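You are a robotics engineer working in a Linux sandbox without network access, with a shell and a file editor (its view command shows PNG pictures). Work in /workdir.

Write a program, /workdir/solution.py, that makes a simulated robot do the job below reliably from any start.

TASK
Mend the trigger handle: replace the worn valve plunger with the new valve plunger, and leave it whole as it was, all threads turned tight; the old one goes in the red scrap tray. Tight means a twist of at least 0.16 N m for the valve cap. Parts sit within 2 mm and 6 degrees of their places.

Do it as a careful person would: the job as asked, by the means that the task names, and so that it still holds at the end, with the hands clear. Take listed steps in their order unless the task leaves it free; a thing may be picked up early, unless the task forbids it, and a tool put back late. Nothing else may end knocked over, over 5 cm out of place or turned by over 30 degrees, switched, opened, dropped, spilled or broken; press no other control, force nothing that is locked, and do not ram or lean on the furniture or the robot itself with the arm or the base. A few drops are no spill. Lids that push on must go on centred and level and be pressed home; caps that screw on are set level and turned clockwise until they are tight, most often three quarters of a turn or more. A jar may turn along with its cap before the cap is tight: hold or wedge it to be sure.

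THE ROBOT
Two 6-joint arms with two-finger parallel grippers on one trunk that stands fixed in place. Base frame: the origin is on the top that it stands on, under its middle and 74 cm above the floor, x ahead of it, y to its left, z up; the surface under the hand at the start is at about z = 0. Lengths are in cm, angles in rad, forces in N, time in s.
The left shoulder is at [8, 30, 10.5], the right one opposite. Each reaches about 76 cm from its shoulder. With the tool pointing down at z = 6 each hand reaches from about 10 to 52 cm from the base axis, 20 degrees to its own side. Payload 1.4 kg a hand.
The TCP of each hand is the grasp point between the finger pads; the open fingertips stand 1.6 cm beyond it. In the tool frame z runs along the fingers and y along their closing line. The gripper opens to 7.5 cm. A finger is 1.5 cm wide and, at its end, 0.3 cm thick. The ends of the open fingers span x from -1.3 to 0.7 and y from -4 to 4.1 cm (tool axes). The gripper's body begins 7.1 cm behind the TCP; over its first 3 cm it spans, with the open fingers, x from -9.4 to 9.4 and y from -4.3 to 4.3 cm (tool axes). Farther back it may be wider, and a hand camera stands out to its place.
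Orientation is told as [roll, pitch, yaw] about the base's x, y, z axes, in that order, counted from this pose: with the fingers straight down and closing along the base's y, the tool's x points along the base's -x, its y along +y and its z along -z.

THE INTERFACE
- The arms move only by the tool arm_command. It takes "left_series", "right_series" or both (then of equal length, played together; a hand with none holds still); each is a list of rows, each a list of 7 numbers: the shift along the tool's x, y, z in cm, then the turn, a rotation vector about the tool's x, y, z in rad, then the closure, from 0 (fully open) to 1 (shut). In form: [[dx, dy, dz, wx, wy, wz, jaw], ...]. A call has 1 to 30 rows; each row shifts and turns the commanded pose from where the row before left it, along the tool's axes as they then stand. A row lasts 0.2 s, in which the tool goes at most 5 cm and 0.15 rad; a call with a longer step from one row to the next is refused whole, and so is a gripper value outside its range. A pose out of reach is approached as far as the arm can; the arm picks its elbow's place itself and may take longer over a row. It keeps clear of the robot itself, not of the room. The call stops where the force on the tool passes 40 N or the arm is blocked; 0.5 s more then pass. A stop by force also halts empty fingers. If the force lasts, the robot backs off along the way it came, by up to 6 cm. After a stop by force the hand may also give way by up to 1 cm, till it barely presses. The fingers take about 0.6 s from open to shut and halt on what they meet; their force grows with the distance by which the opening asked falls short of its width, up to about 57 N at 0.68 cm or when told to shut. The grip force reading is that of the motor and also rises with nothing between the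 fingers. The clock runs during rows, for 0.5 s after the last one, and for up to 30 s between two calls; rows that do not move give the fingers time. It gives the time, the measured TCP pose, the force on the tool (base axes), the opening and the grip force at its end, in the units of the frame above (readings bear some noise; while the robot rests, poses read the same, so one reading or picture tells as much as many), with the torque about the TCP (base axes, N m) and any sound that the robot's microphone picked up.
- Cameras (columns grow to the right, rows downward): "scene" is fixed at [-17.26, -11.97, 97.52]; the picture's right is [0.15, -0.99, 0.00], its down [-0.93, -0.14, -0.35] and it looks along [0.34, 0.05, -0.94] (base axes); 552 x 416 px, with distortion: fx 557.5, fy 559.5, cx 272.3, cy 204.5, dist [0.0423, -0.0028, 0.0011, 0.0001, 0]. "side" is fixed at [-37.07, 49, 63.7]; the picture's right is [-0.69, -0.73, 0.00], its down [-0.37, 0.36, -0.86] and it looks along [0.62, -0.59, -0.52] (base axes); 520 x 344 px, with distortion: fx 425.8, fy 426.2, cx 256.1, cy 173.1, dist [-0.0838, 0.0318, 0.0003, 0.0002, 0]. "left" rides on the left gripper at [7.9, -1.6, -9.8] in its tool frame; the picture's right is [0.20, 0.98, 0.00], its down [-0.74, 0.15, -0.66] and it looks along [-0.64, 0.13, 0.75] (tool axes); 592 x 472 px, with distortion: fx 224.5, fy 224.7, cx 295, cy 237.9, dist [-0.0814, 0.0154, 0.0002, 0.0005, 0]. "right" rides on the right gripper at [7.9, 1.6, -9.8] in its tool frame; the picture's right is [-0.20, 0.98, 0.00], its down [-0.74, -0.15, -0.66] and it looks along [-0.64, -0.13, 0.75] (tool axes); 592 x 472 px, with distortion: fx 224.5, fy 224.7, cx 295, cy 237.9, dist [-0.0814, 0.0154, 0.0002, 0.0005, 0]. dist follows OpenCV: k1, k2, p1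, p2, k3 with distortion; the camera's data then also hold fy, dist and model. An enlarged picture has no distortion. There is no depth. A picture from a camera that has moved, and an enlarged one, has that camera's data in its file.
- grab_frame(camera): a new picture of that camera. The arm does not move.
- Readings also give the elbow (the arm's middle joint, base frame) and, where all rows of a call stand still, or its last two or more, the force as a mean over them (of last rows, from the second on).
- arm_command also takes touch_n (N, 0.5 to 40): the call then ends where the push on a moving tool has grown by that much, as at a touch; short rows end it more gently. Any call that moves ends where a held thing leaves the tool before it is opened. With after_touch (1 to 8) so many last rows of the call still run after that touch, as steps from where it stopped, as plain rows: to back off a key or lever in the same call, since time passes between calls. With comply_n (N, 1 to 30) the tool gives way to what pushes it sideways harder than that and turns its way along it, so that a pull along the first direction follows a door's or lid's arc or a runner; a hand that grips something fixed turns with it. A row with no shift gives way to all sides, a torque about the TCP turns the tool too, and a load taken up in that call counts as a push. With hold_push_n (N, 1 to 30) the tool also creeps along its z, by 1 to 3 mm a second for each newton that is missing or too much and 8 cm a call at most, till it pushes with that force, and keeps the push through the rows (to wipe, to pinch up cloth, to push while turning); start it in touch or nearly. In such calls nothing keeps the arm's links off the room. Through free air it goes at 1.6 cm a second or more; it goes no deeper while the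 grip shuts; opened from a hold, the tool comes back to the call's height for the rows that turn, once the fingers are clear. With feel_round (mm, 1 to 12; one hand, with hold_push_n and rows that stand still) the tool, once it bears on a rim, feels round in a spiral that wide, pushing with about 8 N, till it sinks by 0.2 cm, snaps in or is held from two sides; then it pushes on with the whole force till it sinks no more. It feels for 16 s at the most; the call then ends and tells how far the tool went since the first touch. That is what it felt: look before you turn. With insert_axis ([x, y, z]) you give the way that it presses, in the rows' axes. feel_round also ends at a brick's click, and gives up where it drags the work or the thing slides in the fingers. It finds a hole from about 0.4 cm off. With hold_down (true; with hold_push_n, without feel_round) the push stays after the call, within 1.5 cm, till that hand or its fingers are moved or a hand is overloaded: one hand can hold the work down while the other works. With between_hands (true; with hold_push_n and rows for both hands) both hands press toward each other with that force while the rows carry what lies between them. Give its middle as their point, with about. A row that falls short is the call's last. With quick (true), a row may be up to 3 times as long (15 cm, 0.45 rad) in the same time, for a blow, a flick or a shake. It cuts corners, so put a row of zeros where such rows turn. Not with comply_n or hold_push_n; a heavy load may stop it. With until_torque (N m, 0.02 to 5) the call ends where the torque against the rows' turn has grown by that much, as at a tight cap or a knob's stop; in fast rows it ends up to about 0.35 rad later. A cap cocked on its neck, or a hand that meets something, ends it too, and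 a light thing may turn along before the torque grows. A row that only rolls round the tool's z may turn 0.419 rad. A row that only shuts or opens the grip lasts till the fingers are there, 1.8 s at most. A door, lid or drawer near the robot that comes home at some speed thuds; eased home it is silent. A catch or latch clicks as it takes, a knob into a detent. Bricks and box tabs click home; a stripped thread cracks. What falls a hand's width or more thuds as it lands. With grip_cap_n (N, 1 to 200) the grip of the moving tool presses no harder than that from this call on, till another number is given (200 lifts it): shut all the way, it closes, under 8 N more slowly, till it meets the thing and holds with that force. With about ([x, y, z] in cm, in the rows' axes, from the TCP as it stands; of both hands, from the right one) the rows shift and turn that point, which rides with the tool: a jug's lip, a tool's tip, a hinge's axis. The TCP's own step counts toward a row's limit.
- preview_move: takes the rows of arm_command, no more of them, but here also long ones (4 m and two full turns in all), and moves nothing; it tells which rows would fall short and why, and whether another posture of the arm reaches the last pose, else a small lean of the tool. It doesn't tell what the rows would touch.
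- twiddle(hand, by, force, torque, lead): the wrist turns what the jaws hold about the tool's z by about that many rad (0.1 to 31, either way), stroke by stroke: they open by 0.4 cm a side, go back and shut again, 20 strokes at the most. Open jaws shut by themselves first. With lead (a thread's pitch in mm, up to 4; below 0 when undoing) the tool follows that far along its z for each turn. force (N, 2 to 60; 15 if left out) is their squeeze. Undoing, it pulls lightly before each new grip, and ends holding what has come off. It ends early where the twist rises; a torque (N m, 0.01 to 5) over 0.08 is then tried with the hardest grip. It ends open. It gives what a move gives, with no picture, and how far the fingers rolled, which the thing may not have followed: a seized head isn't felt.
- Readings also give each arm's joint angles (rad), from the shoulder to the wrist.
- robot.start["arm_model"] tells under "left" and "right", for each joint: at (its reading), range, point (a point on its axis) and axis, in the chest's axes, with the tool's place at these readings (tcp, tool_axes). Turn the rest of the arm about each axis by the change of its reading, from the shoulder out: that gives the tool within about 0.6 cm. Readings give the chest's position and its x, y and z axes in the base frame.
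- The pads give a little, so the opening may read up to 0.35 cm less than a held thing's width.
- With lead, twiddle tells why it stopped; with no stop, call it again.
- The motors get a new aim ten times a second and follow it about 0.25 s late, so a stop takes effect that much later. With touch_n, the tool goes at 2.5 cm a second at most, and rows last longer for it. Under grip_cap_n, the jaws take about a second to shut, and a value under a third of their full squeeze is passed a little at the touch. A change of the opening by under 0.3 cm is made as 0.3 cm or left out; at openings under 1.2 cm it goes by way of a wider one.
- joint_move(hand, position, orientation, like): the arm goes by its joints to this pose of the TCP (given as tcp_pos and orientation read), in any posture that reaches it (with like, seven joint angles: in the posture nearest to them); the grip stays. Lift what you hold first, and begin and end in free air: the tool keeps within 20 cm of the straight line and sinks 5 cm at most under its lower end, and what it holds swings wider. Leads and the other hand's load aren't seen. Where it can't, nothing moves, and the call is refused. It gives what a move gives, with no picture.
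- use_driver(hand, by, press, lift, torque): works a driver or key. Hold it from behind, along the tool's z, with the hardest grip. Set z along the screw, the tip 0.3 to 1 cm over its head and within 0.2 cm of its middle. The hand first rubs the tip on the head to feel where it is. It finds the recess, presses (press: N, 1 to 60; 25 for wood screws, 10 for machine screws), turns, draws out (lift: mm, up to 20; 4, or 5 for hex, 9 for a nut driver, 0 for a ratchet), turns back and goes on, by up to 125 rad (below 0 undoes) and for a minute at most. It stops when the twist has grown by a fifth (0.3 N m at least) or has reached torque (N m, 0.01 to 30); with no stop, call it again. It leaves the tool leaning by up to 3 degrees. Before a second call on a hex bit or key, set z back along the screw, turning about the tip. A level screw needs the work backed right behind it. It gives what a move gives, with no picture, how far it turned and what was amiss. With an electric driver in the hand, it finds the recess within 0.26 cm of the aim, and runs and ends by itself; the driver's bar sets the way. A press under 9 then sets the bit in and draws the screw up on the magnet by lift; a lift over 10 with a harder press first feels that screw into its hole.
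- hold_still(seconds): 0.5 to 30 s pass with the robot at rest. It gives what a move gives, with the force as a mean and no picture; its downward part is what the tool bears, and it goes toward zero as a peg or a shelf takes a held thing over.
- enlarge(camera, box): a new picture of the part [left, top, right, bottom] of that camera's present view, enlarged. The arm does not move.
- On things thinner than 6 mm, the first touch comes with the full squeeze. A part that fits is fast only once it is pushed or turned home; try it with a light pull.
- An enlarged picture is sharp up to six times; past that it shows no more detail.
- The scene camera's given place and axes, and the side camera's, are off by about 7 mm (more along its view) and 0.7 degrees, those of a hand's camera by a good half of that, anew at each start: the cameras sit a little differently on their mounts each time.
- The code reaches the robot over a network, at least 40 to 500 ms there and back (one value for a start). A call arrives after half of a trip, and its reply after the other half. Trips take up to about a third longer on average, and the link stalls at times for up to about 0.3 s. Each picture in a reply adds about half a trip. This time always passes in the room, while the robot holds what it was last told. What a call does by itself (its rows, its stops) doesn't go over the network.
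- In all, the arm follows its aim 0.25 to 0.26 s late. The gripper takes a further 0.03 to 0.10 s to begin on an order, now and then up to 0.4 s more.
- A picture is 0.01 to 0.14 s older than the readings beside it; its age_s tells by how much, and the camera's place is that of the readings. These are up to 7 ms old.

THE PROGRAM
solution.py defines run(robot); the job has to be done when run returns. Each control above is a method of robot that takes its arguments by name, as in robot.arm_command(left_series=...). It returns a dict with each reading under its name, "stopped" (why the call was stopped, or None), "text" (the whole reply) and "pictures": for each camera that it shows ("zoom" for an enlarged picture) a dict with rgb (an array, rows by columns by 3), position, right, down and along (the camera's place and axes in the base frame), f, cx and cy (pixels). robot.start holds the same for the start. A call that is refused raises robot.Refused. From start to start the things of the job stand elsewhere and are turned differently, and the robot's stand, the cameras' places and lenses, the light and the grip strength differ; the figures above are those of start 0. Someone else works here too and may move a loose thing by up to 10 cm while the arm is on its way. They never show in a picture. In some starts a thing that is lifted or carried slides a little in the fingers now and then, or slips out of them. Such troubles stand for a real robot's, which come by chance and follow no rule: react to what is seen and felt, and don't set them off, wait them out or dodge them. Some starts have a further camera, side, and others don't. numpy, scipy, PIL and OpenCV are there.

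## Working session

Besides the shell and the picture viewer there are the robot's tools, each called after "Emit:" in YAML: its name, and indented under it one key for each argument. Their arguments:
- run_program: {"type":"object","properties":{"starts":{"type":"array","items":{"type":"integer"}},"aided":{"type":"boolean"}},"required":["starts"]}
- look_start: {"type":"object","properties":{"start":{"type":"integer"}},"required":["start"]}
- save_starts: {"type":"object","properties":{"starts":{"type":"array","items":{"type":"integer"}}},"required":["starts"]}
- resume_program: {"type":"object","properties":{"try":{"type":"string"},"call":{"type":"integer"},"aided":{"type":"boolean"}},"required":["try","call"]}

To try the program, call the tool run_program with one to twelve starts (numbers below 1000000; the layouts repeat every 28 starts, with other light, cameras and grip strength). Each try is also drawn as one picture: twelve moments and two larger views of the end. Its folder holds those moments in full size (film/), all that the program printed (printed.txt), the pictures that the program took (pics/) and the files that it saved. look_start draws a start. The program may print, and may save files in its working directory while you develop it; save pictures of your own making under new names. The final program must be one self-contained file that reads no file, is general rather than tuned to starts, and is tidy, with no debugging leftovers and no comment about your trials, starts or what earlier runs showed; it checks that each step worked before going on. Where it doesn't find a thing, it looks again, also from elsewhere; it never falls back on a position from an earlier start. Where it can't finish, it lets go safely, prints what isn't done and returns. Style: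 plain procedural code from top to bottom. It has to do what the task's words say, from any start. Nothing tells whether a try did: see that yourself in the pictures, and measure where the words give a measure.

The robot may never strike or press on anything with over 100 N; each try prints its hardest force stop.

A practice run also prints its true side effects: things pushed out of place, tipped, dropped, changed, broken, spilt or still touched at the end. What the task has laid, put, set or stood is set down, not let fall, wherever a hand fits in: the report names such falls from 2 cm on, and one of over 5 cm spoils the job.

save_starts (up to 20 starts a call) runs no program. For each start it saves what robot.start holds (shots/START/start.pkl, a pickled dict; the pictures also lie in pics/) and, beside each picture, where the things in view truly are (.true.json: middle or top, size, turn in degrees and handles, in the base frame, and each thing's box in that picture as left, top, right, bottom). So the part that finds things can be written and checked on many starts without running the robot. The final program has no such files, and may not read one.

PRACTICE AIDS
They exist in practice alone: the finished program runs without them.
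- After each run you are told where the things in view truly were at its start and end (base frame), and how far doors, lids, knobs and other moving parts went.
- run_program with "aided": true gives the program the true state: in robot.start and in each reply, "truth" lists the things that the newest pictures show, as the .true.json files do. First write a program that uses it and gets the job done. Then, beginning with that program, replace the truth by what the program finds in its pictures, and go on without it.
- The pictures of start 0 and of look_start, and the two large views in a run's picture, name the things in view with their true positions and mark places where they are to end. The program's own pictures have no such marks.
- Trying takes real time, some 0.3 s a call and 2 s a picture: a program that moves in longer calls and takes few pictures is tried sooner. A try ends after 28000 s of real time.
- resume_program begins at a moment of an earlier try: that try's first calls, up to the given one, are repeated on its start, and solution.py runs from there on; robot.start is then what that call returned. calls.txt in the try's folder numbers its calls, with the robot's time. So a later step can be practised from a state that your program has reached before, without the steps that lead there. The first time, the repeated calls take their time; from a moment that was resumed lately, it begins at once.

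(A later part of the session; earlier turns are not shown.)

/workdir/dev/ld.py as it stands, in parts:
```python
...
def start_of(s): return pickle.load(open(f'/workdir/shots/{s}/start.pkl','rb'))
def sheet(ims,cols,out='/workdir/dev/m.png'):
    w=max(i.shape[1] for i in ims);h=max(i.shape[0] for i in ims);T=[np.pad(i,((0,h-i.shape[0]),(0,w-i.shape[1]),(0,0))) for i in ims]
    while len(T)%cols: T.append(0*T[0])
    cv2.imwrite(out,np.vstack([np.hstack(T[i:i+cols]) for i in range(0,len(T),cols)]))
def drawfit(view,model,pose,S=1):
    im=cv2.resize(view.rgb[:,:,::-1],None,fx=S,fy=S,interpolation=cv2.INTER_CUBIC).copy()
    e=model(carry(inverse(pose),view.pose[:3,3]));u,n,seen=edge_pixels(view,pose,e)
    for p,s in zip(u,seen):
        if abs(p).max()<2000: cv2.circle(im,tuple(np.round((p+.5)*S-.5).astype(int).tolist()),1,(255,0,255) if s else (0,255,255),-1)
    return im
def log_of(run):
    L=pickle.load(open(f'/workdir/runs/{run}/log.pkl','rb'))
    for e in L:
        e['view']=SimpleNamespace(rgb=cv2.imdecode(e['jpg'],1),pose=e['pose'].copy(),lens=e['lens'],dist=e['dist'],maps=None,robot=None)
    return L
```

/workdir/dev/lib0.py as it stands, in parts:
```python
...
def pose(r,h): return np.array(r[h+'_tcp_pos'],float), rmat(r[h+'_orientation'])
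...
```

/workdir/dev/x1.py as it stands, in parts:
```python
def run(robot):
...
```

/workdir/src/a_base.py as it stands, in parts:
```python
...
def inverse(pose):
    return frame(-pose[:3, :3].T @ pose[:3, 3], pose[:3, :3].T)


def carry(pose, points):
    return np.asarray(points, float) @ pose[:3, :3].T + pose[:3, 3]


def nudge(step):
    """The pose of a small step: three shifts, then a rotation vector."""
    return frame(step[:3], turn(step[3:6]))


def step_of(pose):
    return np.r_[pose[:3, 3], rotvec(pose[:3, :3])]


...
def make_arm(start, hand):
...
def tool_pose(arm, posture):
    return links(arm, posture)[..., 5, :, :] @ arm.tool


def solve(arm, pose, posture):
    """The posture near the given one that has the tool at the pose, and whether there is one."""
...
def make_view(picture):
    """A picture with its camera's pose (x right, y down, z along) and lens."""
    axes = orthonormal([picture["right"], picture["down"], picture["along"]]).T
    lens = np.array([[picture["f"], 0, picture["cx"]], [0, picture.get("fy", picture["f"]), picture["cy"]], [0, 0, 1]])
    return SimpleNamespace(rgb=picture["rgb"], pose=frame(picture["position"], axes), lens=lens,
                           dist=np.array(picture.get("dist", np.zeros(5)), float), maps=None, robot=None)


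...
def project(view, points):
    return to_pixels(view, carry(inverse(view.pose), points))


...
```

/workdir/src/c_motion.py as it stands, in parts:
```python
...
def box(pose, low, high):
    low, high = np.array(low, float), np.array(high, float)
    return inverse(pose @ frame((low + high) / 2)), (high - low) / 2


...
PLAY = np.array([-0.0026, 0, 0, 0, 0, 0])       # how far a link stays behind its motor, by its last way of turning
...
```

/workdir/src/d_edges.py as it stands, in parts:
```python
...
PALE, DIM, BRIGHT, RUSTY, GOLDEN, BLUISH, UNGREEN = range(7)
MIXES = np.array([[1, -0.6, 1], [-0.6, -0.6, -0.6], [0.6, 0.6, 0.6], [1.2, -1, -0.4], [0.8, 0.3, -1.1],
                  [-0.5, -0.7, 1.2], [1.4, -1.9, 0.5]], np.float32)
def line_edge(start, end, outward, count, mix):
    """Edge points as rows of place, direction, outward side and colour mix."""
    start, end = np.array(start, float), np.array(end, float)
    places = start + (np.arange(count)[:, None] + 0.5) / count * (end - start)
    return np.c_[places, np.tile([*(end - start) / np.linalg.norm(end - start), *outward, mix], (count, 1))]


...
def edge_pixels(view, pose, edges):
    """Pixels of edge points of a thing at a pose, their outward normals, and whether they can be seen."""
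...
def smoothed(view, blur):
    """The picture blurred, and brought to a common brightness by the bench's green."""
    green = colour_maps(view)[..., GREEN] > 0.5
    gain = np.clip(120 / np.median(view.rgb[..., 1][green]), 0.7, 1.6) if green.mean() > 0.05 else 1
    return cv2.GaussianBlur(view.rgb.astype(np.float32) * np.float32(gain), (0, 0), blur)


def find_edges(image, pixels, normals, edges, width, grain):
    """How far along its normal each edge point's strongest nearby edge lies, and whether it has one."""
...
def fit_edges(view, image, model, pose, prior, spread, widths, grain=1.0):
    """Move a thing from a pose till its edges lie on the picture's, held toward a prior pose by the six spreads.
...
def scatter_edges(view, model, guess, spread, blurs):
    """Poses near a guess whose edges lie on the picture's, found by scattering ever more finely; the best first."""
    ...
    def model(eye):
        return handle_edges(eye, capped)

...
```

```bash
cd /workdir && cat > dev/t15.py <<'E'
exec(open('/workdir/dev/ld.py').read())
np.set_printoptions(precision=4)
A=[];B=[];C=[]
for s in range(40):
    st=start_of(s);a=make_arm(st,'right');cam=make_view(st['pictures']['right']).pose
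    A.append(step_of(inverse(a.tool)@a.tcp));B.append(step_of(inverse(a.tool)@cam));C.append(step_of(inverse(a.tcp)@cam))
for X in(A,B,C): print(np.mean(X,0),np.std(X,0))
print(st['arm_model']['right'])
L=log_of('012_start0')
for e in L[:8]:
    tool=tool_pose(a,e['angles']+e['offsets']+PLAY*e['heading']);print(e['tcp'][:3,3],e['box'])
E
python dev/t15.py; python - <<'E'
import json,glob
for f in sorted(glob.glob('/workdir/runs/012_start0/pics/*.json'))[4:12]: print(f[-16:],json.load(open(f))['position'])
E
sed -n 1,12p runs/012_start0/calls.txt | cut -c1-250
```

```text
[ 0.002  -0.0015 -0.0044  0.      0.     -0.    ] [0.0135 0.0139 0.0182 0.0007 0.0006 0.0006]
[ 7.8669  1.6395 -9.8063 -0.515  -0.6327  1.6897] [0.0439 0.036  0.0159 0.0011 0.0011 0.0009]
[ 7.8652  1.6411 -9.8016 -0.515  -0.6327  1.6898] [0.0427 0.0359 0.0208 0.0013 0.0014 0.0011]
{'at': [0.0103, 0.45099, 0.0, 1.2877, 1.42279, 1.55683, 0.01553], 'range': [[-2.58309, 3.01942], [-1.53589, 2.05949], [0.0, 0.0], [0.03491, 3.05433], [-1.53589, 1.53589], [0.03491, 3.10669], [-2.05949, 2.05949]], 'point': [[6.0, -30.0, -4.09], [8.0, -29.98, 0.0], [8.0, -29.98, 0.0], [19.51, -29.86, 23.76], [44.66, -29.6, 25.58], [48.47, -29.57, 18.11], [44.45, -29.56, 14.66]], 'axis': [[0.0, 0.0, 1.0], [-0.0102, 0.9999, 0.0], [0.0, 0.0, 0.0], [-0.0102, 0.9999, 0.0], [-0.0102, 0.9999, 0.0], [-0.9998, -0.0102, 0.0198], [-0.02, 0.0138, -0.9997]], 'slides': [False, False, False, False, False, False, False], 'tcp': [39.79, -29.35, 1.65], 'tool_axes': [[-0.9998, 0.0053, 0.02], [0.0056, 0.9999, 0.0137], [-0.02, 0.0138, -0.9997]]}
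[ 13.98 -20.29  16.03] None
[ 13.98 -20.29  16.03] [263, 133, 363, 213]
[ 12.7  -19.28  21.28] None
[ 12.7  -19.28  21.28] [273, 70, 374, 150]
[ 17.99 -24.13  15.09] None
[ 17.99 -24.13  15.09] [298, 185, 399, 265]
[ 13.29 -18.18  14.06] None
[ 13.29 -18.18  14.06] [251, 139, 352, 219]
s/003_right.json [6.8, -26.42, 24.49]
cs/004_zoom.json [6.81, -26.43, 24.49]
s/006_right.json [10.77, -30.59, 26.6]
cs/007_zoom.json [10.81, -30.59, 26.62]
s/010_right.json [16.07, -33.07, 23.84]
cs/011_zoom.json [16.13, -33.07, 23.86]
s/013_right.json [18.23, -25.21, 23.34]
cs/014_zoom.json [18.21, -25.18, 23.3]
1 5.4 s arm_command
2 5.5 s grab_frame
3 6.0 s enlarge
4 8.9 s arm_command
5 9.0 s grab_frame
6 9.6 s enlarge
7 11.7 s arm_command
8 11.7 s grab_frame
9 12.2 s enlarge
10 14.5 s arm_command
11 14.6 s grab_frame
12 15.0 s enlarge
```

```bash
cd /workdir && cat > dev/t16.py <<'E'
exec(open('/workdir/dev/ld.py').read())
import json
np.set_printoptions(precision=4)
L=log_of('012_start0');F=sorted(glob.glob('runs/012_start0/pics/*_zoom.json'))
Z=[(L[i-1],L[i]) for i in range(len(L)) if L[i]['box']]
for (a,b),f in list(zip(Z,F))[:8]:
    j=json.load(open(f));box=np.array(b['box']);c=(box[:2]+box[2:])/2
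    rel=inverse(a['pose'])@b['pose']
    print(b['box'],{k:j[k] for k in j if k not in('position','right','down','along')},step_of(rel),'ray',cv2.undistortPoints(c[None,None].astype(float),a['lens'],a['dist']).ravel(),rel[:2,2]/rel[2,2])
E
python dev/t16.py
```

```text
[263, 133, 363, 213] {'f': 1294.1, 'cx': 189.2, 'cy': 619.5, 'age_s': 0.096} [-0.0141  0.0013  0.0008  0.0002  0.0011 -0.0011] ray [ 0.0807 -0.291 ] [ 0.0011 -0.0002]
[273, 70, 374, 150] {'f': 1212.8, 'cx': 133.3, 'cy': 957.2, 'age_s': 0.091} [-0.0435  0.0104 -0.0021  0.0001  0.0026 -0.0022] ray [ 0.1303 -0.5853] [ 0.0026 -0.0001]
[298, 185, 399, 265] {'f': 1287.7, 'cx': -17.3, 'cy': 313.8, 'age_s': 0.073} [-0.0622  0.0106 -0.0044 -0.0009  0.0032 -0.0023] ray [ 0.2394 -0.0577] [0.0032 0.0009]
[251, 139, 352, 219] {'f': 1289.9, 'cx': 257.5, 'cy': 582.2, 'age_s': 0.072} [-0.0008 -0.0027  0.0538  0.0003  0.0043 -0.0038] ray [ 0.0291 -0.2637] [ 0.0043 -0.0003]
[248, 145, 348, 225] {'f': 1306.1, 'cx': 278.2, 'cy': 550.6, 'age_s': 0.088} [ 0.0215  0.0393  0.0263  0.0001 -0.003   0.0029] ray [ 0.0134 -0.2365] [-0.003  -0.0001]
[203, 80, 304, 160] {'f': 1216.6, 'cx': 533.7, 'cy': 902.1, 'age_s': 0.077} [ 0.0354  0.0057 -0.0037 -0.     -0.0017  0.002 ] ray [-0.1898 -0.5384] [-0.0017  0.    ]
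[214, 199, 314, 279] {'f': 1313.1, 'cx': 480.4, 'cy': 231.6, 'age_s': 0.079} [ 0.0295 -0.0037  0.0043 -0.0008 -0.0015  0.0014] ray [-0.1383  0.0049] [-0.0015  0.0008]
[247, 138, 348, 218] {'f': 1288.8, 'cx': 281.3, 'cy': 587.4, 'age_s': 0.082} [ 0.0071 -0.0057 -0.0042  0.0001 -0.0012  0.0005] ray [ 0.0112 -0.2682] [-0.0012 -0.0001]
```

```bash
cd /workdir && cat > dev/t17.py <<'E'
exec(open('/workdir/dev/ld.py').read())
# mean picture of the fingers in one run, enlarged
ims=[]
for run in('012_start0','012_start22'):
    L=[e for e in log_of(run) if e['box'] is None and e['tag']=='cal']
    m=np.mean([e['view'].rgb for e in L],0);im=(255*(m[:,:,::-1]/255.)**.6).astype(np.uint8)
    ims.append(cv2.resize(im[180:380,170:430],None,fx=3.5,fy=3.5,interpolation=cv2.INTER_CUBIC))
for run in('012_start0','012_start22'):
    L=[e for e in log_of(run) if e['box'] and e['tag']=='cal']
    ims.append((255*(L[2 if run[-1]=='0' else 6]['view'].rgb[:,:,::-1]/255.)**.5).astype(np.uint8))
sheet(ims,2)
E
python dev/t17.py
```

```text
(no output)
```

View /workdir/dev/m.png

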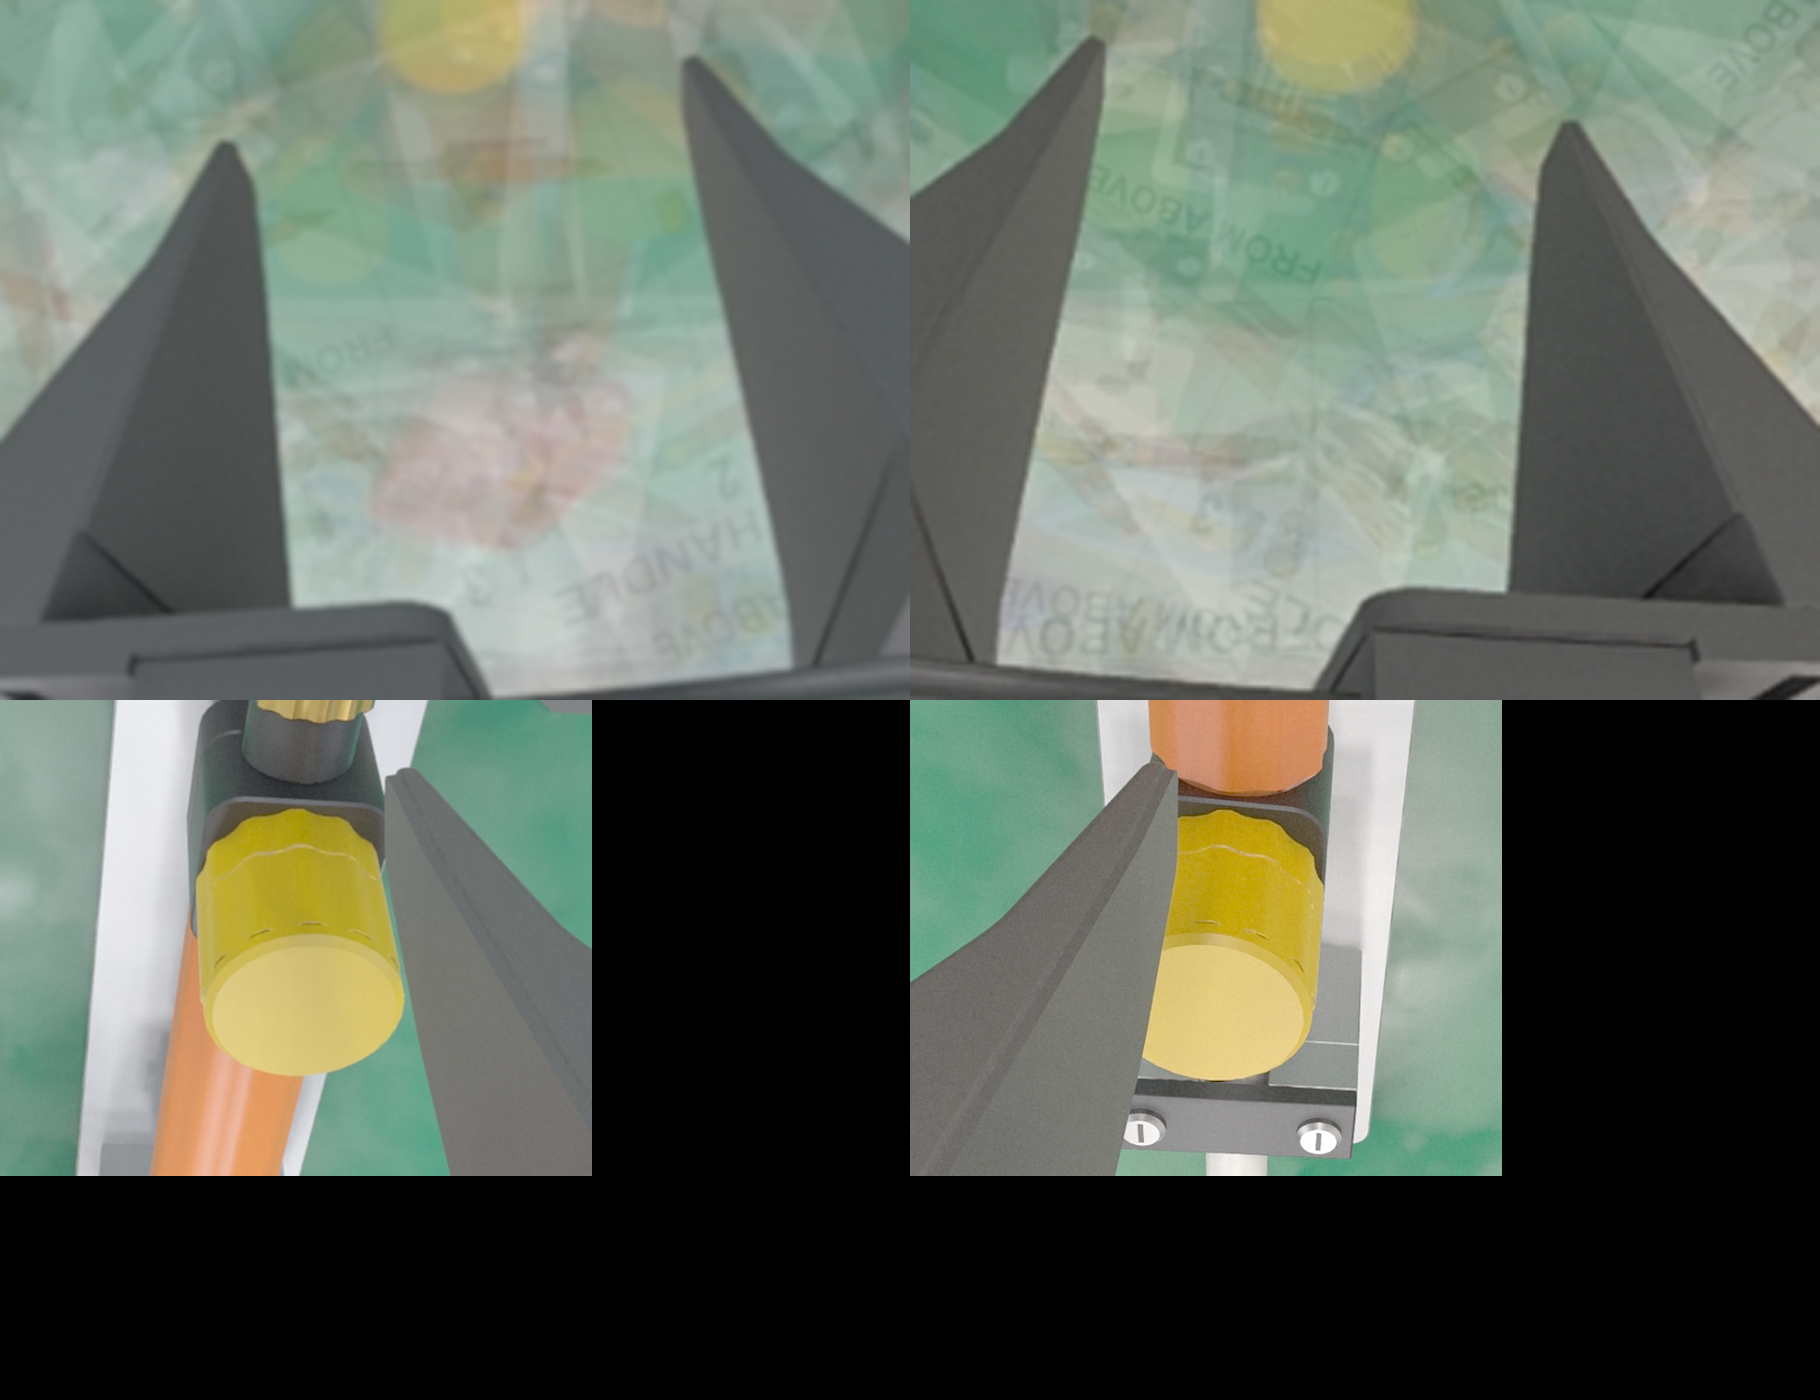

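```bash
cd /workdir && cat >> dev/ld.py <<'E'
def refine(items,model_of,g,steps,spread_g=None,rounds=5,widths=(2,1.5),extra=None):
    """items: namespaces view,image,pose,prior,spread,grain,arg ; model_of(g,arg)->model(eye). BA over dict g (keys in steps)."""
    keys=list(steps);g0=dict(g)
    for it in range(rounds):
        H=np.diag([1/steps[k]**2 for k in keys]);b=-H@np.array([g[k]-g0[k] for k in keys]);n=0;tot=0;rs=[]
        for d in items:
            m=model_of(g,d.arg);f=fit_edges(d.view,d.image,m,d.pose,d.prior,d.spread,widths,d.grain);d.pose=f.pose;d.fit=f
            if f.share<getattr(d,'least',.5): continue
            eye=carry(inverse(d.pose),d.view.pose[:3,3]);E=m(eye);u,nr,seen=edge_pixels(d.view,d.pose,E)
            ms,fo=find_edges(d.image,u,nr,E,widths[-1],d.grain);ok=fo&seen;t=u+nr*ms[:,None]
            def res(E,pose): return np.r_[((project(d.view,carry(pose,E[ok,:3]))-t[ok])*nr[ok]).sum(1)/d.grain/.5,step_of(inverse(d.prior)@pose)/d.spread]
            r=res(E,d.pose);Jg=[]
            for k in keys:
                E2=model_of({**g,k:g[k]+1e-4},d.arg)(eye)
                Jg.append((res(E2,d.pose)-r)/1e-4 if len(E2)==len(E) else 0*r)
            Jg=np.array(Jg).T;Jp=np.array([(res(E,d.pose@nudge(s))-r)/1e-4 for s in 1e-4*np.eye(6)]).T
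            K=np.eye(len(MIXES))[E[ok,9].astype(int)];nb=len(MIXES)
            Jp=np.vstack([np.c_[Jp,np.vstack([K,np.zeros((6,nb))])],np.c_[np.zeros((nb,6)),2*np.eye(nb)]]);Jg=np.vstack([Jg,np.zeros((nb,len(keys)))]);r=np.r_[r,np.zeros(nb)]
            w=np.r_[1/np.sqrt(1+(r[:ok.sum()]/1.0)**2),np.ones(6+nb)];Jg*=w[:,None];Jp*=w[:,None];r=r*w
            Q=lambda X:X-Jp@np.linalg.lstsq(Jp,X,rcond=None)[0]
            H+=Jg.T@Q(Jg);b-=Jg.T@Q(r);n+=1;tot+=f.share
        dx=np.linalg.solve(H,b)
        for k,v in zip(keys,dx): g[k]+=v
        print(it,n,round(tot/max(n,1),3),'maxstep',np.abs(dx).max().round(3),flush=True)
    print({k:round(float(v),3) for k,v in g.items()});print('sd',dict(zip(keys,np.sqrt(np.diag(np.linalg.inv(H))).round(3).tolist())))
    return g
E
cat > dev/t18.py <<'E'
exec(open('/workdir/dev/ld.py').read())
CAM=nudge(np.array([7.866,1.64,-9.804,-0.515,-0.6327,1.6897]))
M=np.diag([1,-1,1,1.]);CAMS={'right':CAM,'left':M@CAM@np.diag([-1,1,1,1.])}
v=make_view(start_of(0)['pictures']['right']);v.pose=CAM
def tri(a,b):
    a,b=(np.array(p)/3.5+[170,180] for p in(a,b))
    return least_squares(lambda x:np.r_[project(v,x*[1,-1,1])-a,project(v,x)-b],[0,4,0.]).x
P=dict(T=tri((226,143),(692,58)),K=tri((252,187),(684,108)),B=tri((291,605),(790,600)),D=tri((150,268),(785,155)),E=tri((0,445),(960,280)))
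print(P)
g={k+c:P[k][i] for k in P for i,c in enumerate('xyz')}
def model_of(g,arg):
    p={k:np.array([g[k+c] for c in 'xyz']) for k in 'TKBDE'}
    def m(eye):
        o=[]
        for s in(-1,1):
            q={k:x*[1,s,1] for k,x in p.items()};L=lambda a,b,t0,t1,n,out:line_edge(q[a]+t0*(q[b]-q[a]),q[a]+t1*(q[b]-q[a]),out,n,DIM)
            o+=[L('K','B',.03,.85,30,[0,-s,0]),L('T','D',.15,.95,14,[0,s,0]),L('D','E',.05,1,24,[0,s,0])]
        return np.vstack(o)
    return m
items=[]
for s in range(40):
    st=start_of(s)
    for h in('right','left'):
        w=make_view(st['pictures'][h]);w.pose=np.eye(4);pr=inverse(CAMS[h]);d=SimpleNamespace(view=w,image=smoothed(w,.6),prior=pr,grain=1,arg=h,s=s,least=.75)
        d.spread=np.array([.35,.35,.35,.01,.01,.01]);m=model_of(g,h)
        fits=[fit_edges(w,d.image,m,t,pr,d.spread,(4,3,2,1.5)) for t in scatter_edges(w,m,pr,np.array([.3,.3,.3,.01,.01,.01]),(5,3,2))[:2]]
        d.pose=max(fits,key=lambda f:f.fitting).pose;items.append(d)
g=refine(items,model_of,g,{k:.5 for k in g},rounds=6)
X=np.array([step_of(inverse(d.prior)@d.pose)*([1,1,1,1,1,1] if d.arg=='right' else [1,-1,1,-1,1,-1]) for d in items if d.fit.share>.75]);np.set_printoptions(precision=3)
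print(len(X),X.mean(0),X.std(0),np.sqrt(np.diag(items[0].fit.doubt)))
pickle.dump((g,[(d.s,d.arg,d.pose,d.fit.share) for d in items]),open('dev/fing.pkl','wb'))
sheet([drawfit(d.view,model_of(g,0),d.pose,2.2)[370:950,200:1100] for d in items[:4]],2)
E
time python dev/t18.py
```

```text
{'T': array([-1.37,  5.11,  4.26]), 'K': array([-2.55,  4.91,  4.12]), 'B': array([-10.42,   5.65,  -2.73]), 'D': array([-1.17,  5.74,  0.44]), 'E': array([-0.19,  6.47, -3.65])}
0 65 0.897 maxstep 2.347
1 50 0.806 maxstep 0.727
2 76 0.907 maxstep 0.456
3 73 0.887 maxstep 0.192
4 73 0.892 maxstep 0.051
5 73 0.89 maxstep 0.012
{'Tx': -0.295, 'Ty': 4.27, 'Tz': 4.091, 'Kx': -1.411, 'Ky': 4.144, 'Kz': 3.017, 'Bx': -8.509, 'By': 4.611, 'Bz': -4.574, 'Dx': -0.324, 'Dy': 5.07, 'Dz': -0.148, 'Ex': -0.335, 'Ey': 6.533, 'Ez': -3.621}
sd {'Tx': 0.114, 'Ty': 0.128, 'Tz': 0.492, 'Kx': 0.372, 'Ky': 0.061, 'Kz': 0.392, 'Bx': 0.372, 'By': 0.062, 'Bz': 0.392, 'Dx': 0.111, 'Dy': 0.066, 'Dz': 0.13, 'Ex': 0.114, 'Ey': 0.22, 'Ez': 0.463}
73 [ 0.033 -0.172 -0.029  0.    -0.     0.001] [0.35  0.245 0.448 0.004 0.004 0.004] [0.01  0.023 0.058 0.002 0.003 0.005]
real	0m28.244s
user	0m25.681s
sys	0m1.933s
```

View /workdir/dev/m.png

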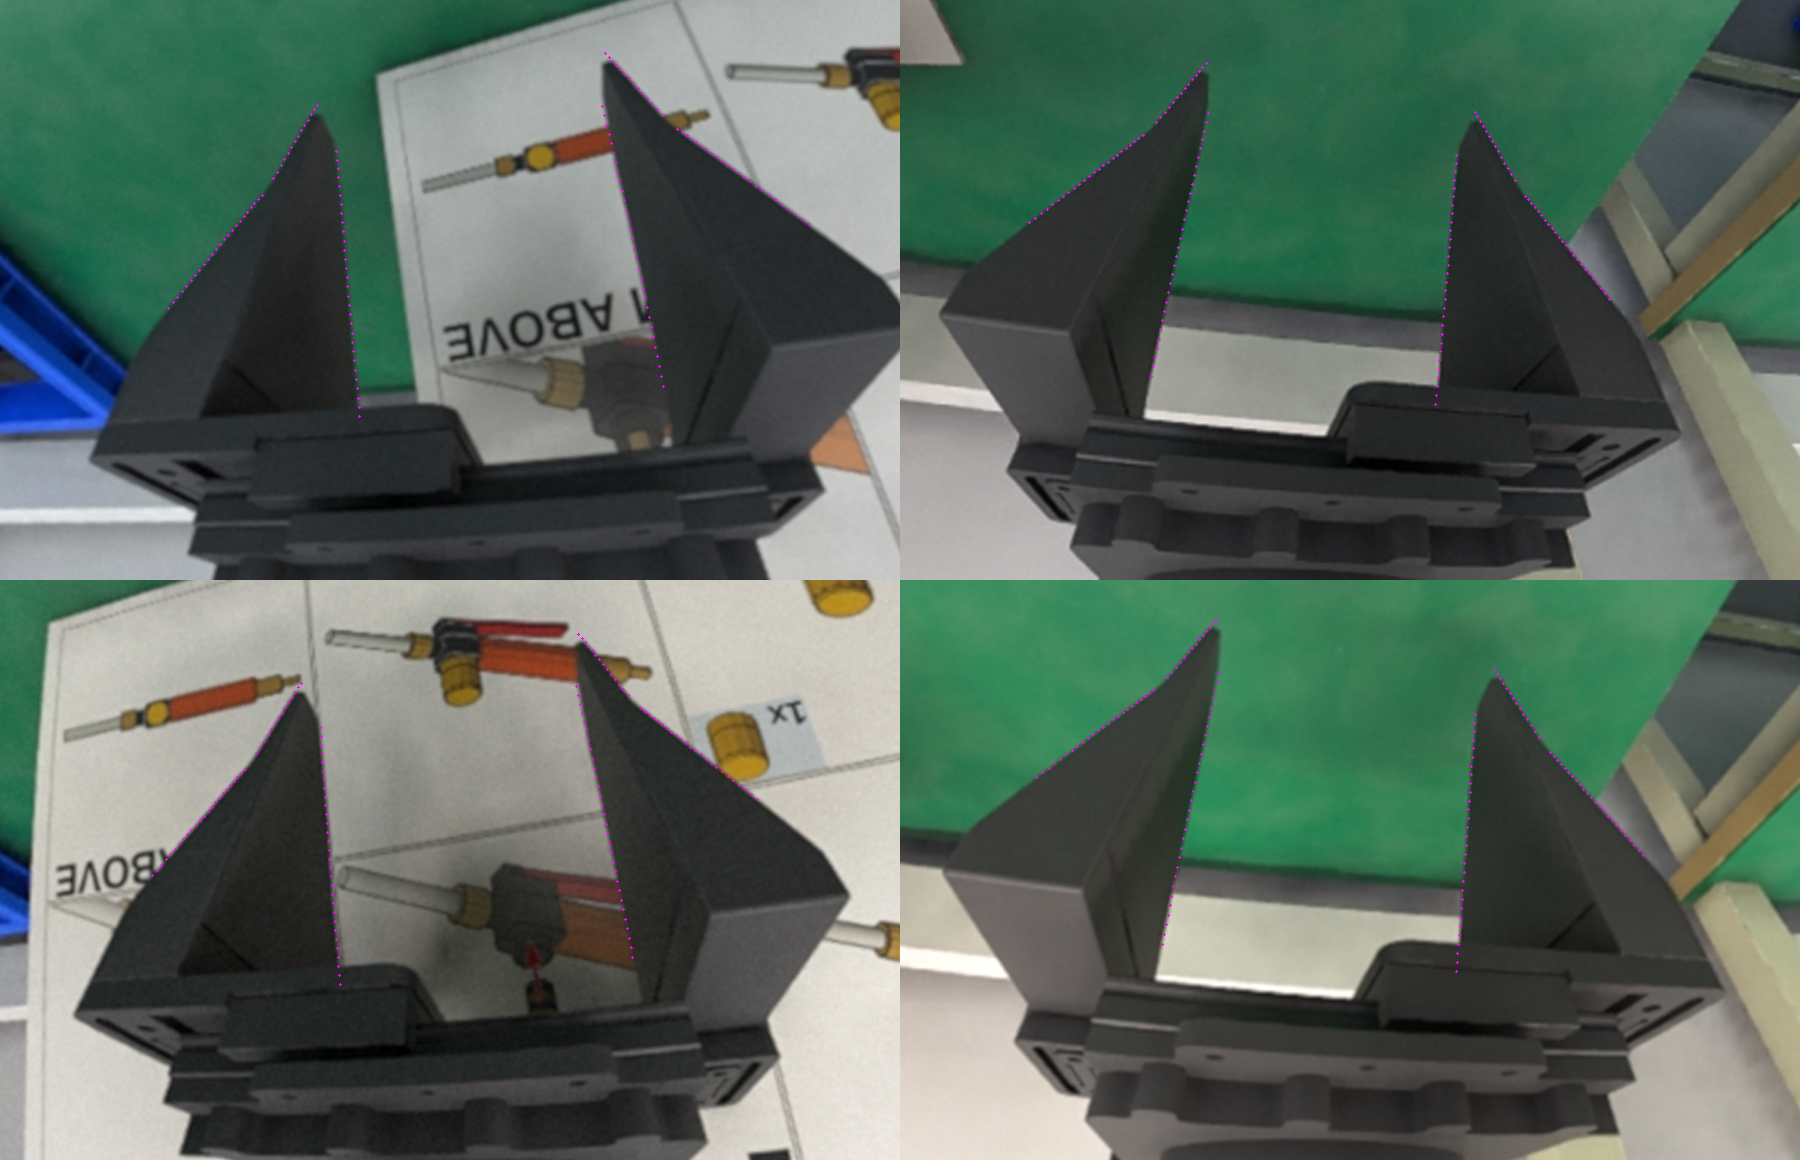

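```bash
cd /workdir && cat > dev/t19.py <<'E'
exec(open('/workdir/dev/ld.py').read())
CAM=nudge(np.array([7.866,1.64,-9.804,-0.515,-0.6327,1.6897]))
M=np.diag([1,-1,1,1.]);CAMS={'right':CAM,'left':M@CAM@np.diag([-1,1,1,1.])}
_,old=pickle.load(open('dev/fing.pkl','rb'))
v=make_view(start_of(0)['pictures']['right']);v.pose=inverse(old[0][2])
def on(p,axis,val):
    p=np.array(p)/3.5+[170,180];r=v.pose[:3,:3]@np.r_[cv2.undistortPoints(p[None,None],v.lens,v.dist).ravel(),1];c=v.pose[:3,3]
    return c+r*(val-c[axis])/r[axis]
P={'f':dict(I=on((236,150),2,1.6),T=on((217,147),2,1.6),K=on((252,187),1,-3.75),B=on((291,605),1,-3.75),D=on((150,268),0,.6),E=on((0,445),0,.6)),
   'n':dict(I=on((682,62),2,1.6),T=on((701,58),2,1.6),K=on((684,108),1,3.75),B=on((790,600),1,3.75),D=on((785,155),0,.6),E=on((960,280),0,.6))}
print(P)
E
python dev/t19.py
```

```text
{'f': {'I': array([ 0.23, -3.65,  1.6 ]), 'T': array([ 0.36, -3.95,  1.6 ]), 'K': array([-0.75, -3.75,  1.77]), 'B': array([-5.14, -3.75, -3.95]), 'D': array([ 0.6 , -4.21, -1.47]), 'E': array([ 0.6 , -5.44, -4.2 ])}, 'n': {'I': array([0.41, 3.95, 1.6 ]), 'T': array([0.43, 4.25, 1.6 ]), 'K': array([0.19, 3.75, 0.68]), 'B': array([-3.47,  3.75, -5.24]), 'D': array([ 0.6 ,  4.6 , -1.24]), 'E': array([ 0.6 ,  5.65, -3.7 ])}}
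```

```bash
cd /workdir && python - <<'E'
s=open('dev/t18.py').read()
s=s.replace("print(P)\n","P=dict(T=[.35,4.05,1.6],K=[-.55,3.75,1.2],B=[-4.5,3.75,-4.5],D=[.6,4.4,-1.35],E=[.6,5.55,-4])\n")
s=s.replace("g=refine(items,model_of,g,{k:.5 for k in g},rounds=6)","g=refine(items,model_of,g,{k:.5 for k in g if k not in('Tz','Kz','Bz','Ez','Ky','By')},rounds=4)\nfor d in items: d.pose=max([fit_edges(d.view,d.image,model_of(g,0),t,d.prior,d.spread,(4,3,2,1.5)) for t in [d.pose]+scatter_edges(d.view,model_of(g,0),d.prior,np.array([.3,.3,.3,.01,.01,.01]),(5,3,2))[:1]],key=lambda f:f.fitting).pose\ng=refine(items,model_of,g,{k:.5 for k in g if k not in('Tz','Kz','Bz','Ez','Ky','By')},rounds=6)")
s=s.replace("L('T','D',.15,.95,14,[0,s,0])","L('T','D',.08,.92,14,[0,s,0])")
open('dev/t18.py','w').write(s)
E
python dev/t18.py
```

```text
0 57 0.809 maxstep 0.417
1 78 0.912 maxstep 0.144
2 78 0.938 maxstep 0.042
3 78 0.938 maxstep 0.009
{'Tx': 0.633, 'Ty': 3.97, 'Tz': 1.6, 'Kx': -0.939, 'Ky': 3.75, 'Kz': 1.2, 'Bx': -4.767, 'By': 3.75, 'Bz': -4.5, 'Dx': 0.91, 'Dy': 4.318, 'Dz': -1.592, 'Ex': 1.144, 'Ey': 5.069, 'Ez': -4.0}
sd {'Tx': 0.04, 'Ty': 0.009, 'Kx': 0.048, 'Bx': 0.049, 'Dx': 0.04, 'Dy': 0.007, 'Dz': 0.042, 'Ex': 0.041, 'Ey': 0.019}
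0 78 0.938 maxstep 0.006
1 78 0.937 maxstep 0.001
2 78 0.937 maxstep 0.001
3 78 0.938 maxstep 0.0
4 78 0.937 maxstep 0.0
5 78 0.937 maxstep 0.0
{'Tx': 0.635, 'Ty': 3.971, 'Tz': 1.6, 'Kx': -0.942, 'Ky': 3.75, 'Kz': 1.2, 'Bx': -4.761, 'By': 3.75, 'Bz': -4.5, 'Dx': 0.915, 'Dy': 4.317, 'Dz': -1.593, 'Ex': 1.15, 'Ey': 5.065, 'Ez': -4.0}
sd {'Tx': 0.04, 'Ty': 0.009, 'Kx': 0.048, 'Bx': 0.049, 'Dx': 0.04, 'Dy': 0.007, 'Dz': 0.042, 'Ex': 0.041, 'Ey': 0.019}
78 [-0.001  0.032 -0.     0.013  0.    -0.006] [0.322 0.216 0.399 0.005 0.005 0.004] [0.01  0.015 0.052 0.002 0.004 0.005]
```

View /workdir/dev/m.png

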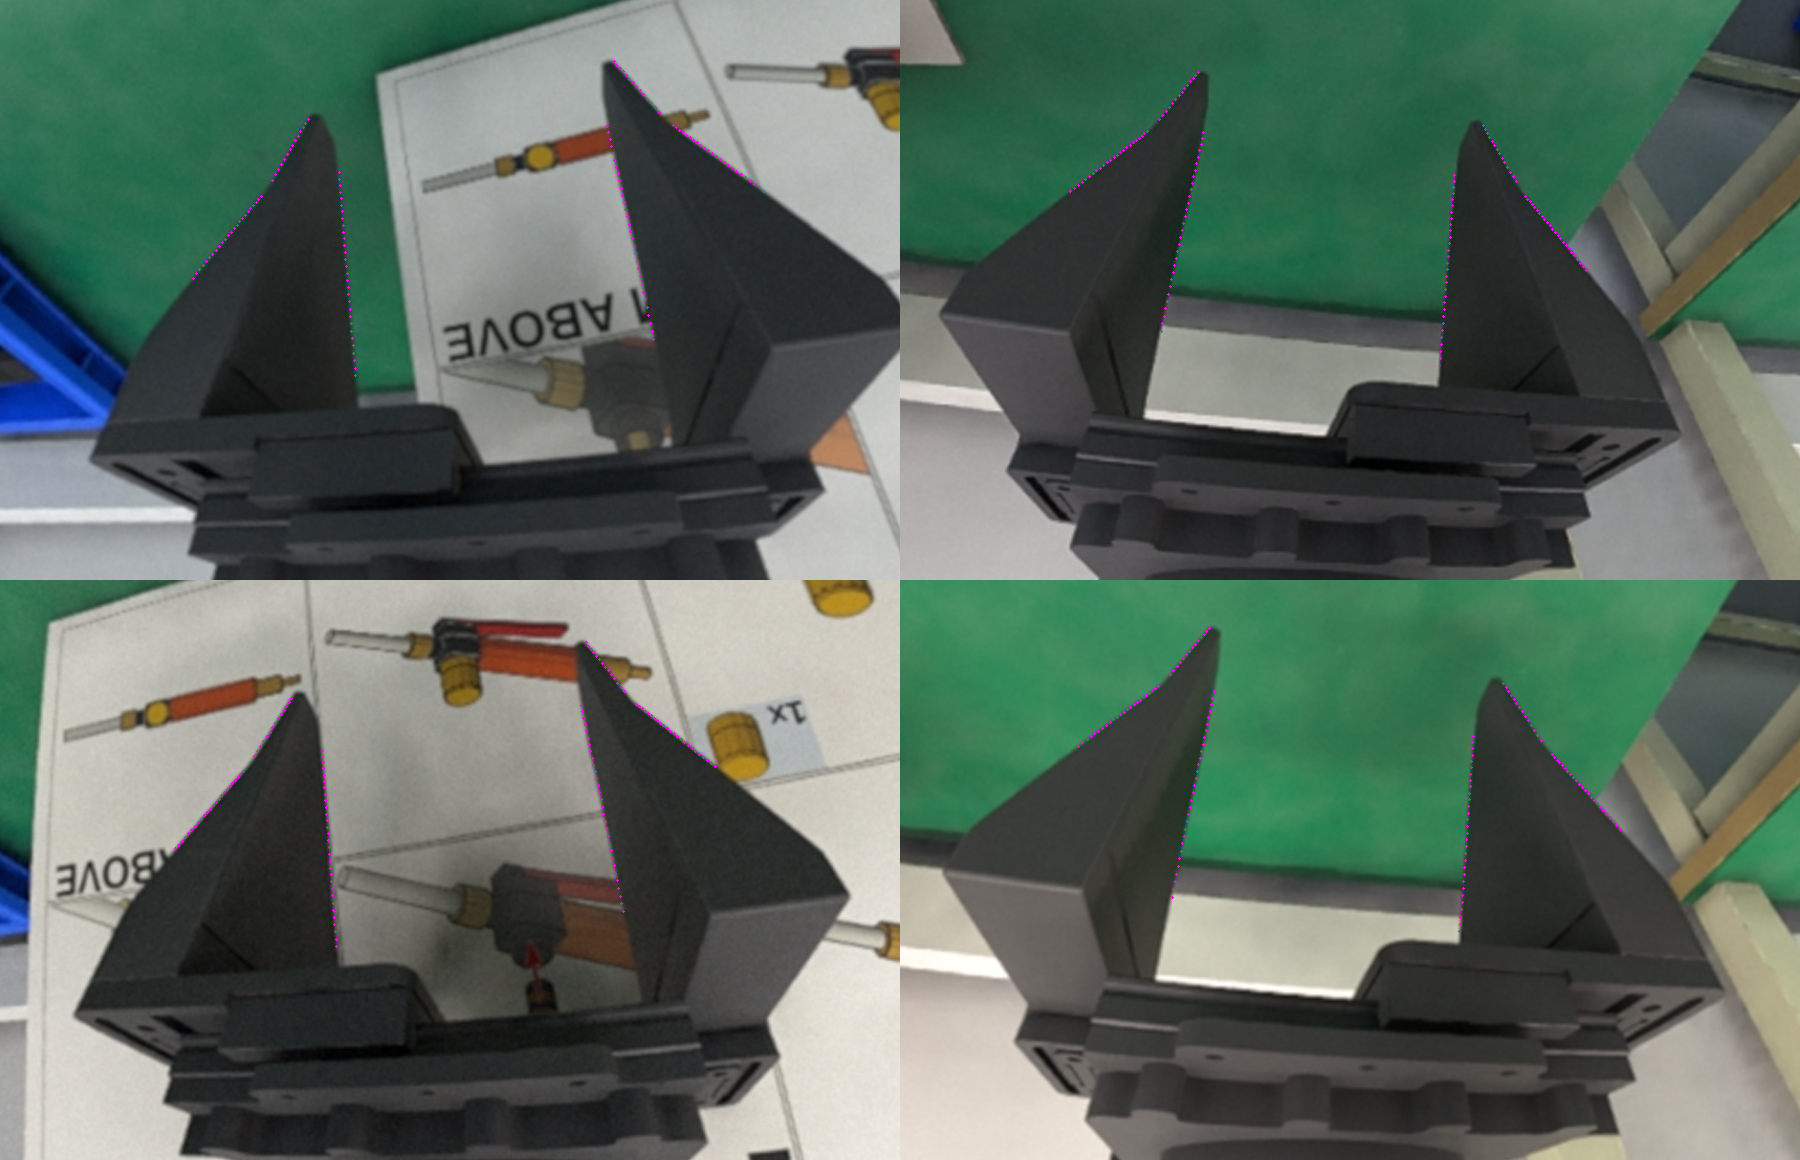

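```bash
cd /workdir && cat > dev/t20.py <<'E'
exec(open('/workdir/dev/ld.py').read())
CAM=nudge(np.array([7.866,1.64,-9.804,-0.515,-0.6327,1.6897]))
M=np.diag([1,-1,1,1.]);CAMS={'right':CAM,'left':M@CAM@np.diag([-1,1,1,1.])}
print(step_of(np.mean([make_arm(start_of(s),'left').camera for s in range(20)],0)),step_of(CAMS['left']))
g1,old=pickle.load(open('dev/fing.pkl','rb'))
g={f+k:v for f in'fn' for k,v in g1.items()};g['ft']=g['nt']=1.6
def model_of(g,arg):
    def m(eye):
        o=[];side=np.sign(eye[1])
        for f,s in(('f',-side),('n',side)):
            q={k:np.array([g[f+k+c] for c in 'xyz'])*[1,s,1] for k in 'TKBDE'};L=lambda a,b,t0,t1,n,out:line_edge(q[a]+t0*(q[b]-q[a]),q[a]+t1*(q[b]-q[a]),out,n,DIM)
            o+=[L('K','B',.03,.9,30,[0,-s,0]),L('T','D',.08,.92,14,[0,s,0]),L('D','E',.05,1,24,[0,s,0])]
        return np.vstack(o)
    return m
items=[]
for s,h,pose,sh in old:
    st=start_of(s);w=make_view(st['pictures'][h]);w.pose=np.eye(4);pr=inverse(CAMS[h]);d=SimpleNamespace(view=w,image=smoothed(w,.6),prior=pr,grain=1,arg=h,s=s,least=.75,pose=pose)
    d.spread=np.array([.35,.35,.35,.005,.005,.005]);items.append(d)
g=refine(items,model_of,g,{k:.5 for k in g if k[1:] not in('Tz','Kz','Bz','Ez','Ky','By','t')},rounds=6)
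X=np.array([step_of(inverse(d.prior)@d.pose)*([1,1,1,1,1,1] if d.arg=='right' else [1,-1,1,-1,1,-1]) for d in items if d.fit.share>.75]);np.set_printoptions(precision=3)
print(len(X),X.mean(0),X.std(0),np.sqrt(np.diag(items[0].fit.doubt)))
pickle.dump((g,[(d.s,d.arg,d.pose,d.fit.share) for d in items]),open('dev/fing2.pkl','wb'))
for s in(0,5,12,18,22,26):
    L=[e for e in log_of(f'012_start{s}') if e['box'] is None and e['tag']=='cal'];h=L[0]['cam'];d=[d for d in items if d.s==s and d.arg==h][0]
    w=L[0]['view'];w.rgb=np.mean([e['view'].rgb for e in L],0).astype(np.uint8);w.pose=np.eye(4);f=fit_edges(w,smoothed(w,.6),model_of(g,0),d.pose,d.prior,d.spread,(3,2,1.5))
    a=make_arm(start_of(s),h);cal=inverse(log_of(f'012_start{s}')[-1]['mount']@a.camera)
    print(s,h,'start',step_of(inverse(d.prior)@d.pose),'\n   mean',step_of(inverse(d.prior)@f.pose),round(f.share,2),'\n  calib',step_of(inverse(d.prior)@cal))
E
python dev/t20.py
```

```text
[ 7.86 -1.63 -9.83 -0.6  -0.49  1.3 ] [ 7.87 -1.64 -9.8  -0.6  -0.49  1.3 ]
0 78 0.935 maxstep 0.676
1 78 0.931 maxstep 0.039
2 78 0.93 maxstep 0.012
3 78 0.93 maxstep 0.005
4 78 0.931 maxstep 0.004
5 78 0.93 maxstep 0.005
{'fTx': 0.799, 'fTy': 3.786, 'fTz': 1.6, 'fKx': -0.899, 'fKy': 3.75, 'fKz': 1.2, 'fBx': -5.065, 'fBy': 3.75, 'fBz': -4.5, 'fDx': 1.003, 'fDy': 4.162, 'fDz': -1.676, 'fEx': 1.082, 'fEy': 5.027, 'fEz': -4.0, 'nTx': 0.775, 'nTy': 3.877, 'nTz': 1.6, 'nKx': -1.074, 'nKy': 3.75, 'nKz': 1.2, 'nBx': -4.053, 'nBy': 3.75, 'nBz': -4.5, 'nDx': 0.947, 'nDy': 4.361, 'nDz': -1.626, 'nEx': 1.089, 'nEy': 5.226, 'nEz': -4.0, 'ft': 1.6, 'nt': 1.6}
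sd {'fTx': 0.084, 'fTy': 0.085, 'fKx': 0.085, 'fBx': 0.086, 'fDx': 0.066, 'fDy': 0.056, 'fDz': 0.077, 'fEx': 0.075, 'fEy': 0.095, 'nTx': 0.095, 'nTy': 0.047, 'nKx': 0.153, 'nBx': 0.153, 'nDx': 0.076, 'nDy': 0.023, 'nDz': 0.089, 'nEx': 0.088, 'nEy': 0.066}
78 [ 0.004  0.026 -0.003  0.     0.    -0.   ] [0.315 0.214 0.396 0.004 0.003 0.002] [0.009 0.011 0.048 0.002 0.003 0.004]
0 right start [ 0.262  0.362 -0.493  0.005  0.003 -0.001] 
   mean [ 0.261  0.366 -0.512  0.008  0.003  0.002] 0.99 
  calib [ 0.469  0.319  0.342  0.01  -0.002 -0.002]
5 left start [-0.014 -0.175 -0.583  0.002 -0.002 -0.   ] 
   mean [-0.013 -0.176 -0.59   0.002 -0.002 -0.001] 0.99 
  calib [ 0.262 -0.212 -0.218  0.    -0.015 -0.001]
12 right start [-0.005 -0.059  0.151  0.005 -0.002  0.   ] 
   mean [ 0.003 -0.062  0.134  0.006 -0.002  0.   ] 1.0 
  calib [ 0.212 -0.052  0.685  0.008 -0.01  -0.   ]
18 left start [-0.018  0.222  0.604 -0.001 -0.004  0.001] 
   mean [-0.018  0.222  0.603 -0.001 -0.004  0.001] 0.99 
  calib [ 0.183  0.167  1.007 -0.004 -0.011  0.001]
22 left start [ 0.644 -0.368 -0.523  0.008  0.003 -0.002] 
   mean [ 0.645 -0.369 -0.528  0.008  0.003 -0.002] 0.98 
  calib [ 0.93  -0.384 -0.167  0.005 -0.012  0.004]
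26 left start [-0.119  0.297  0.434 -0.001  0.002  0.004] 
   mean [-0.113  0.29   0.397 -0.001  0.002  0.003] 0.99 
  calib [ 0.151  0.238  0.343 -0.004 -0.007 -0.003]
```

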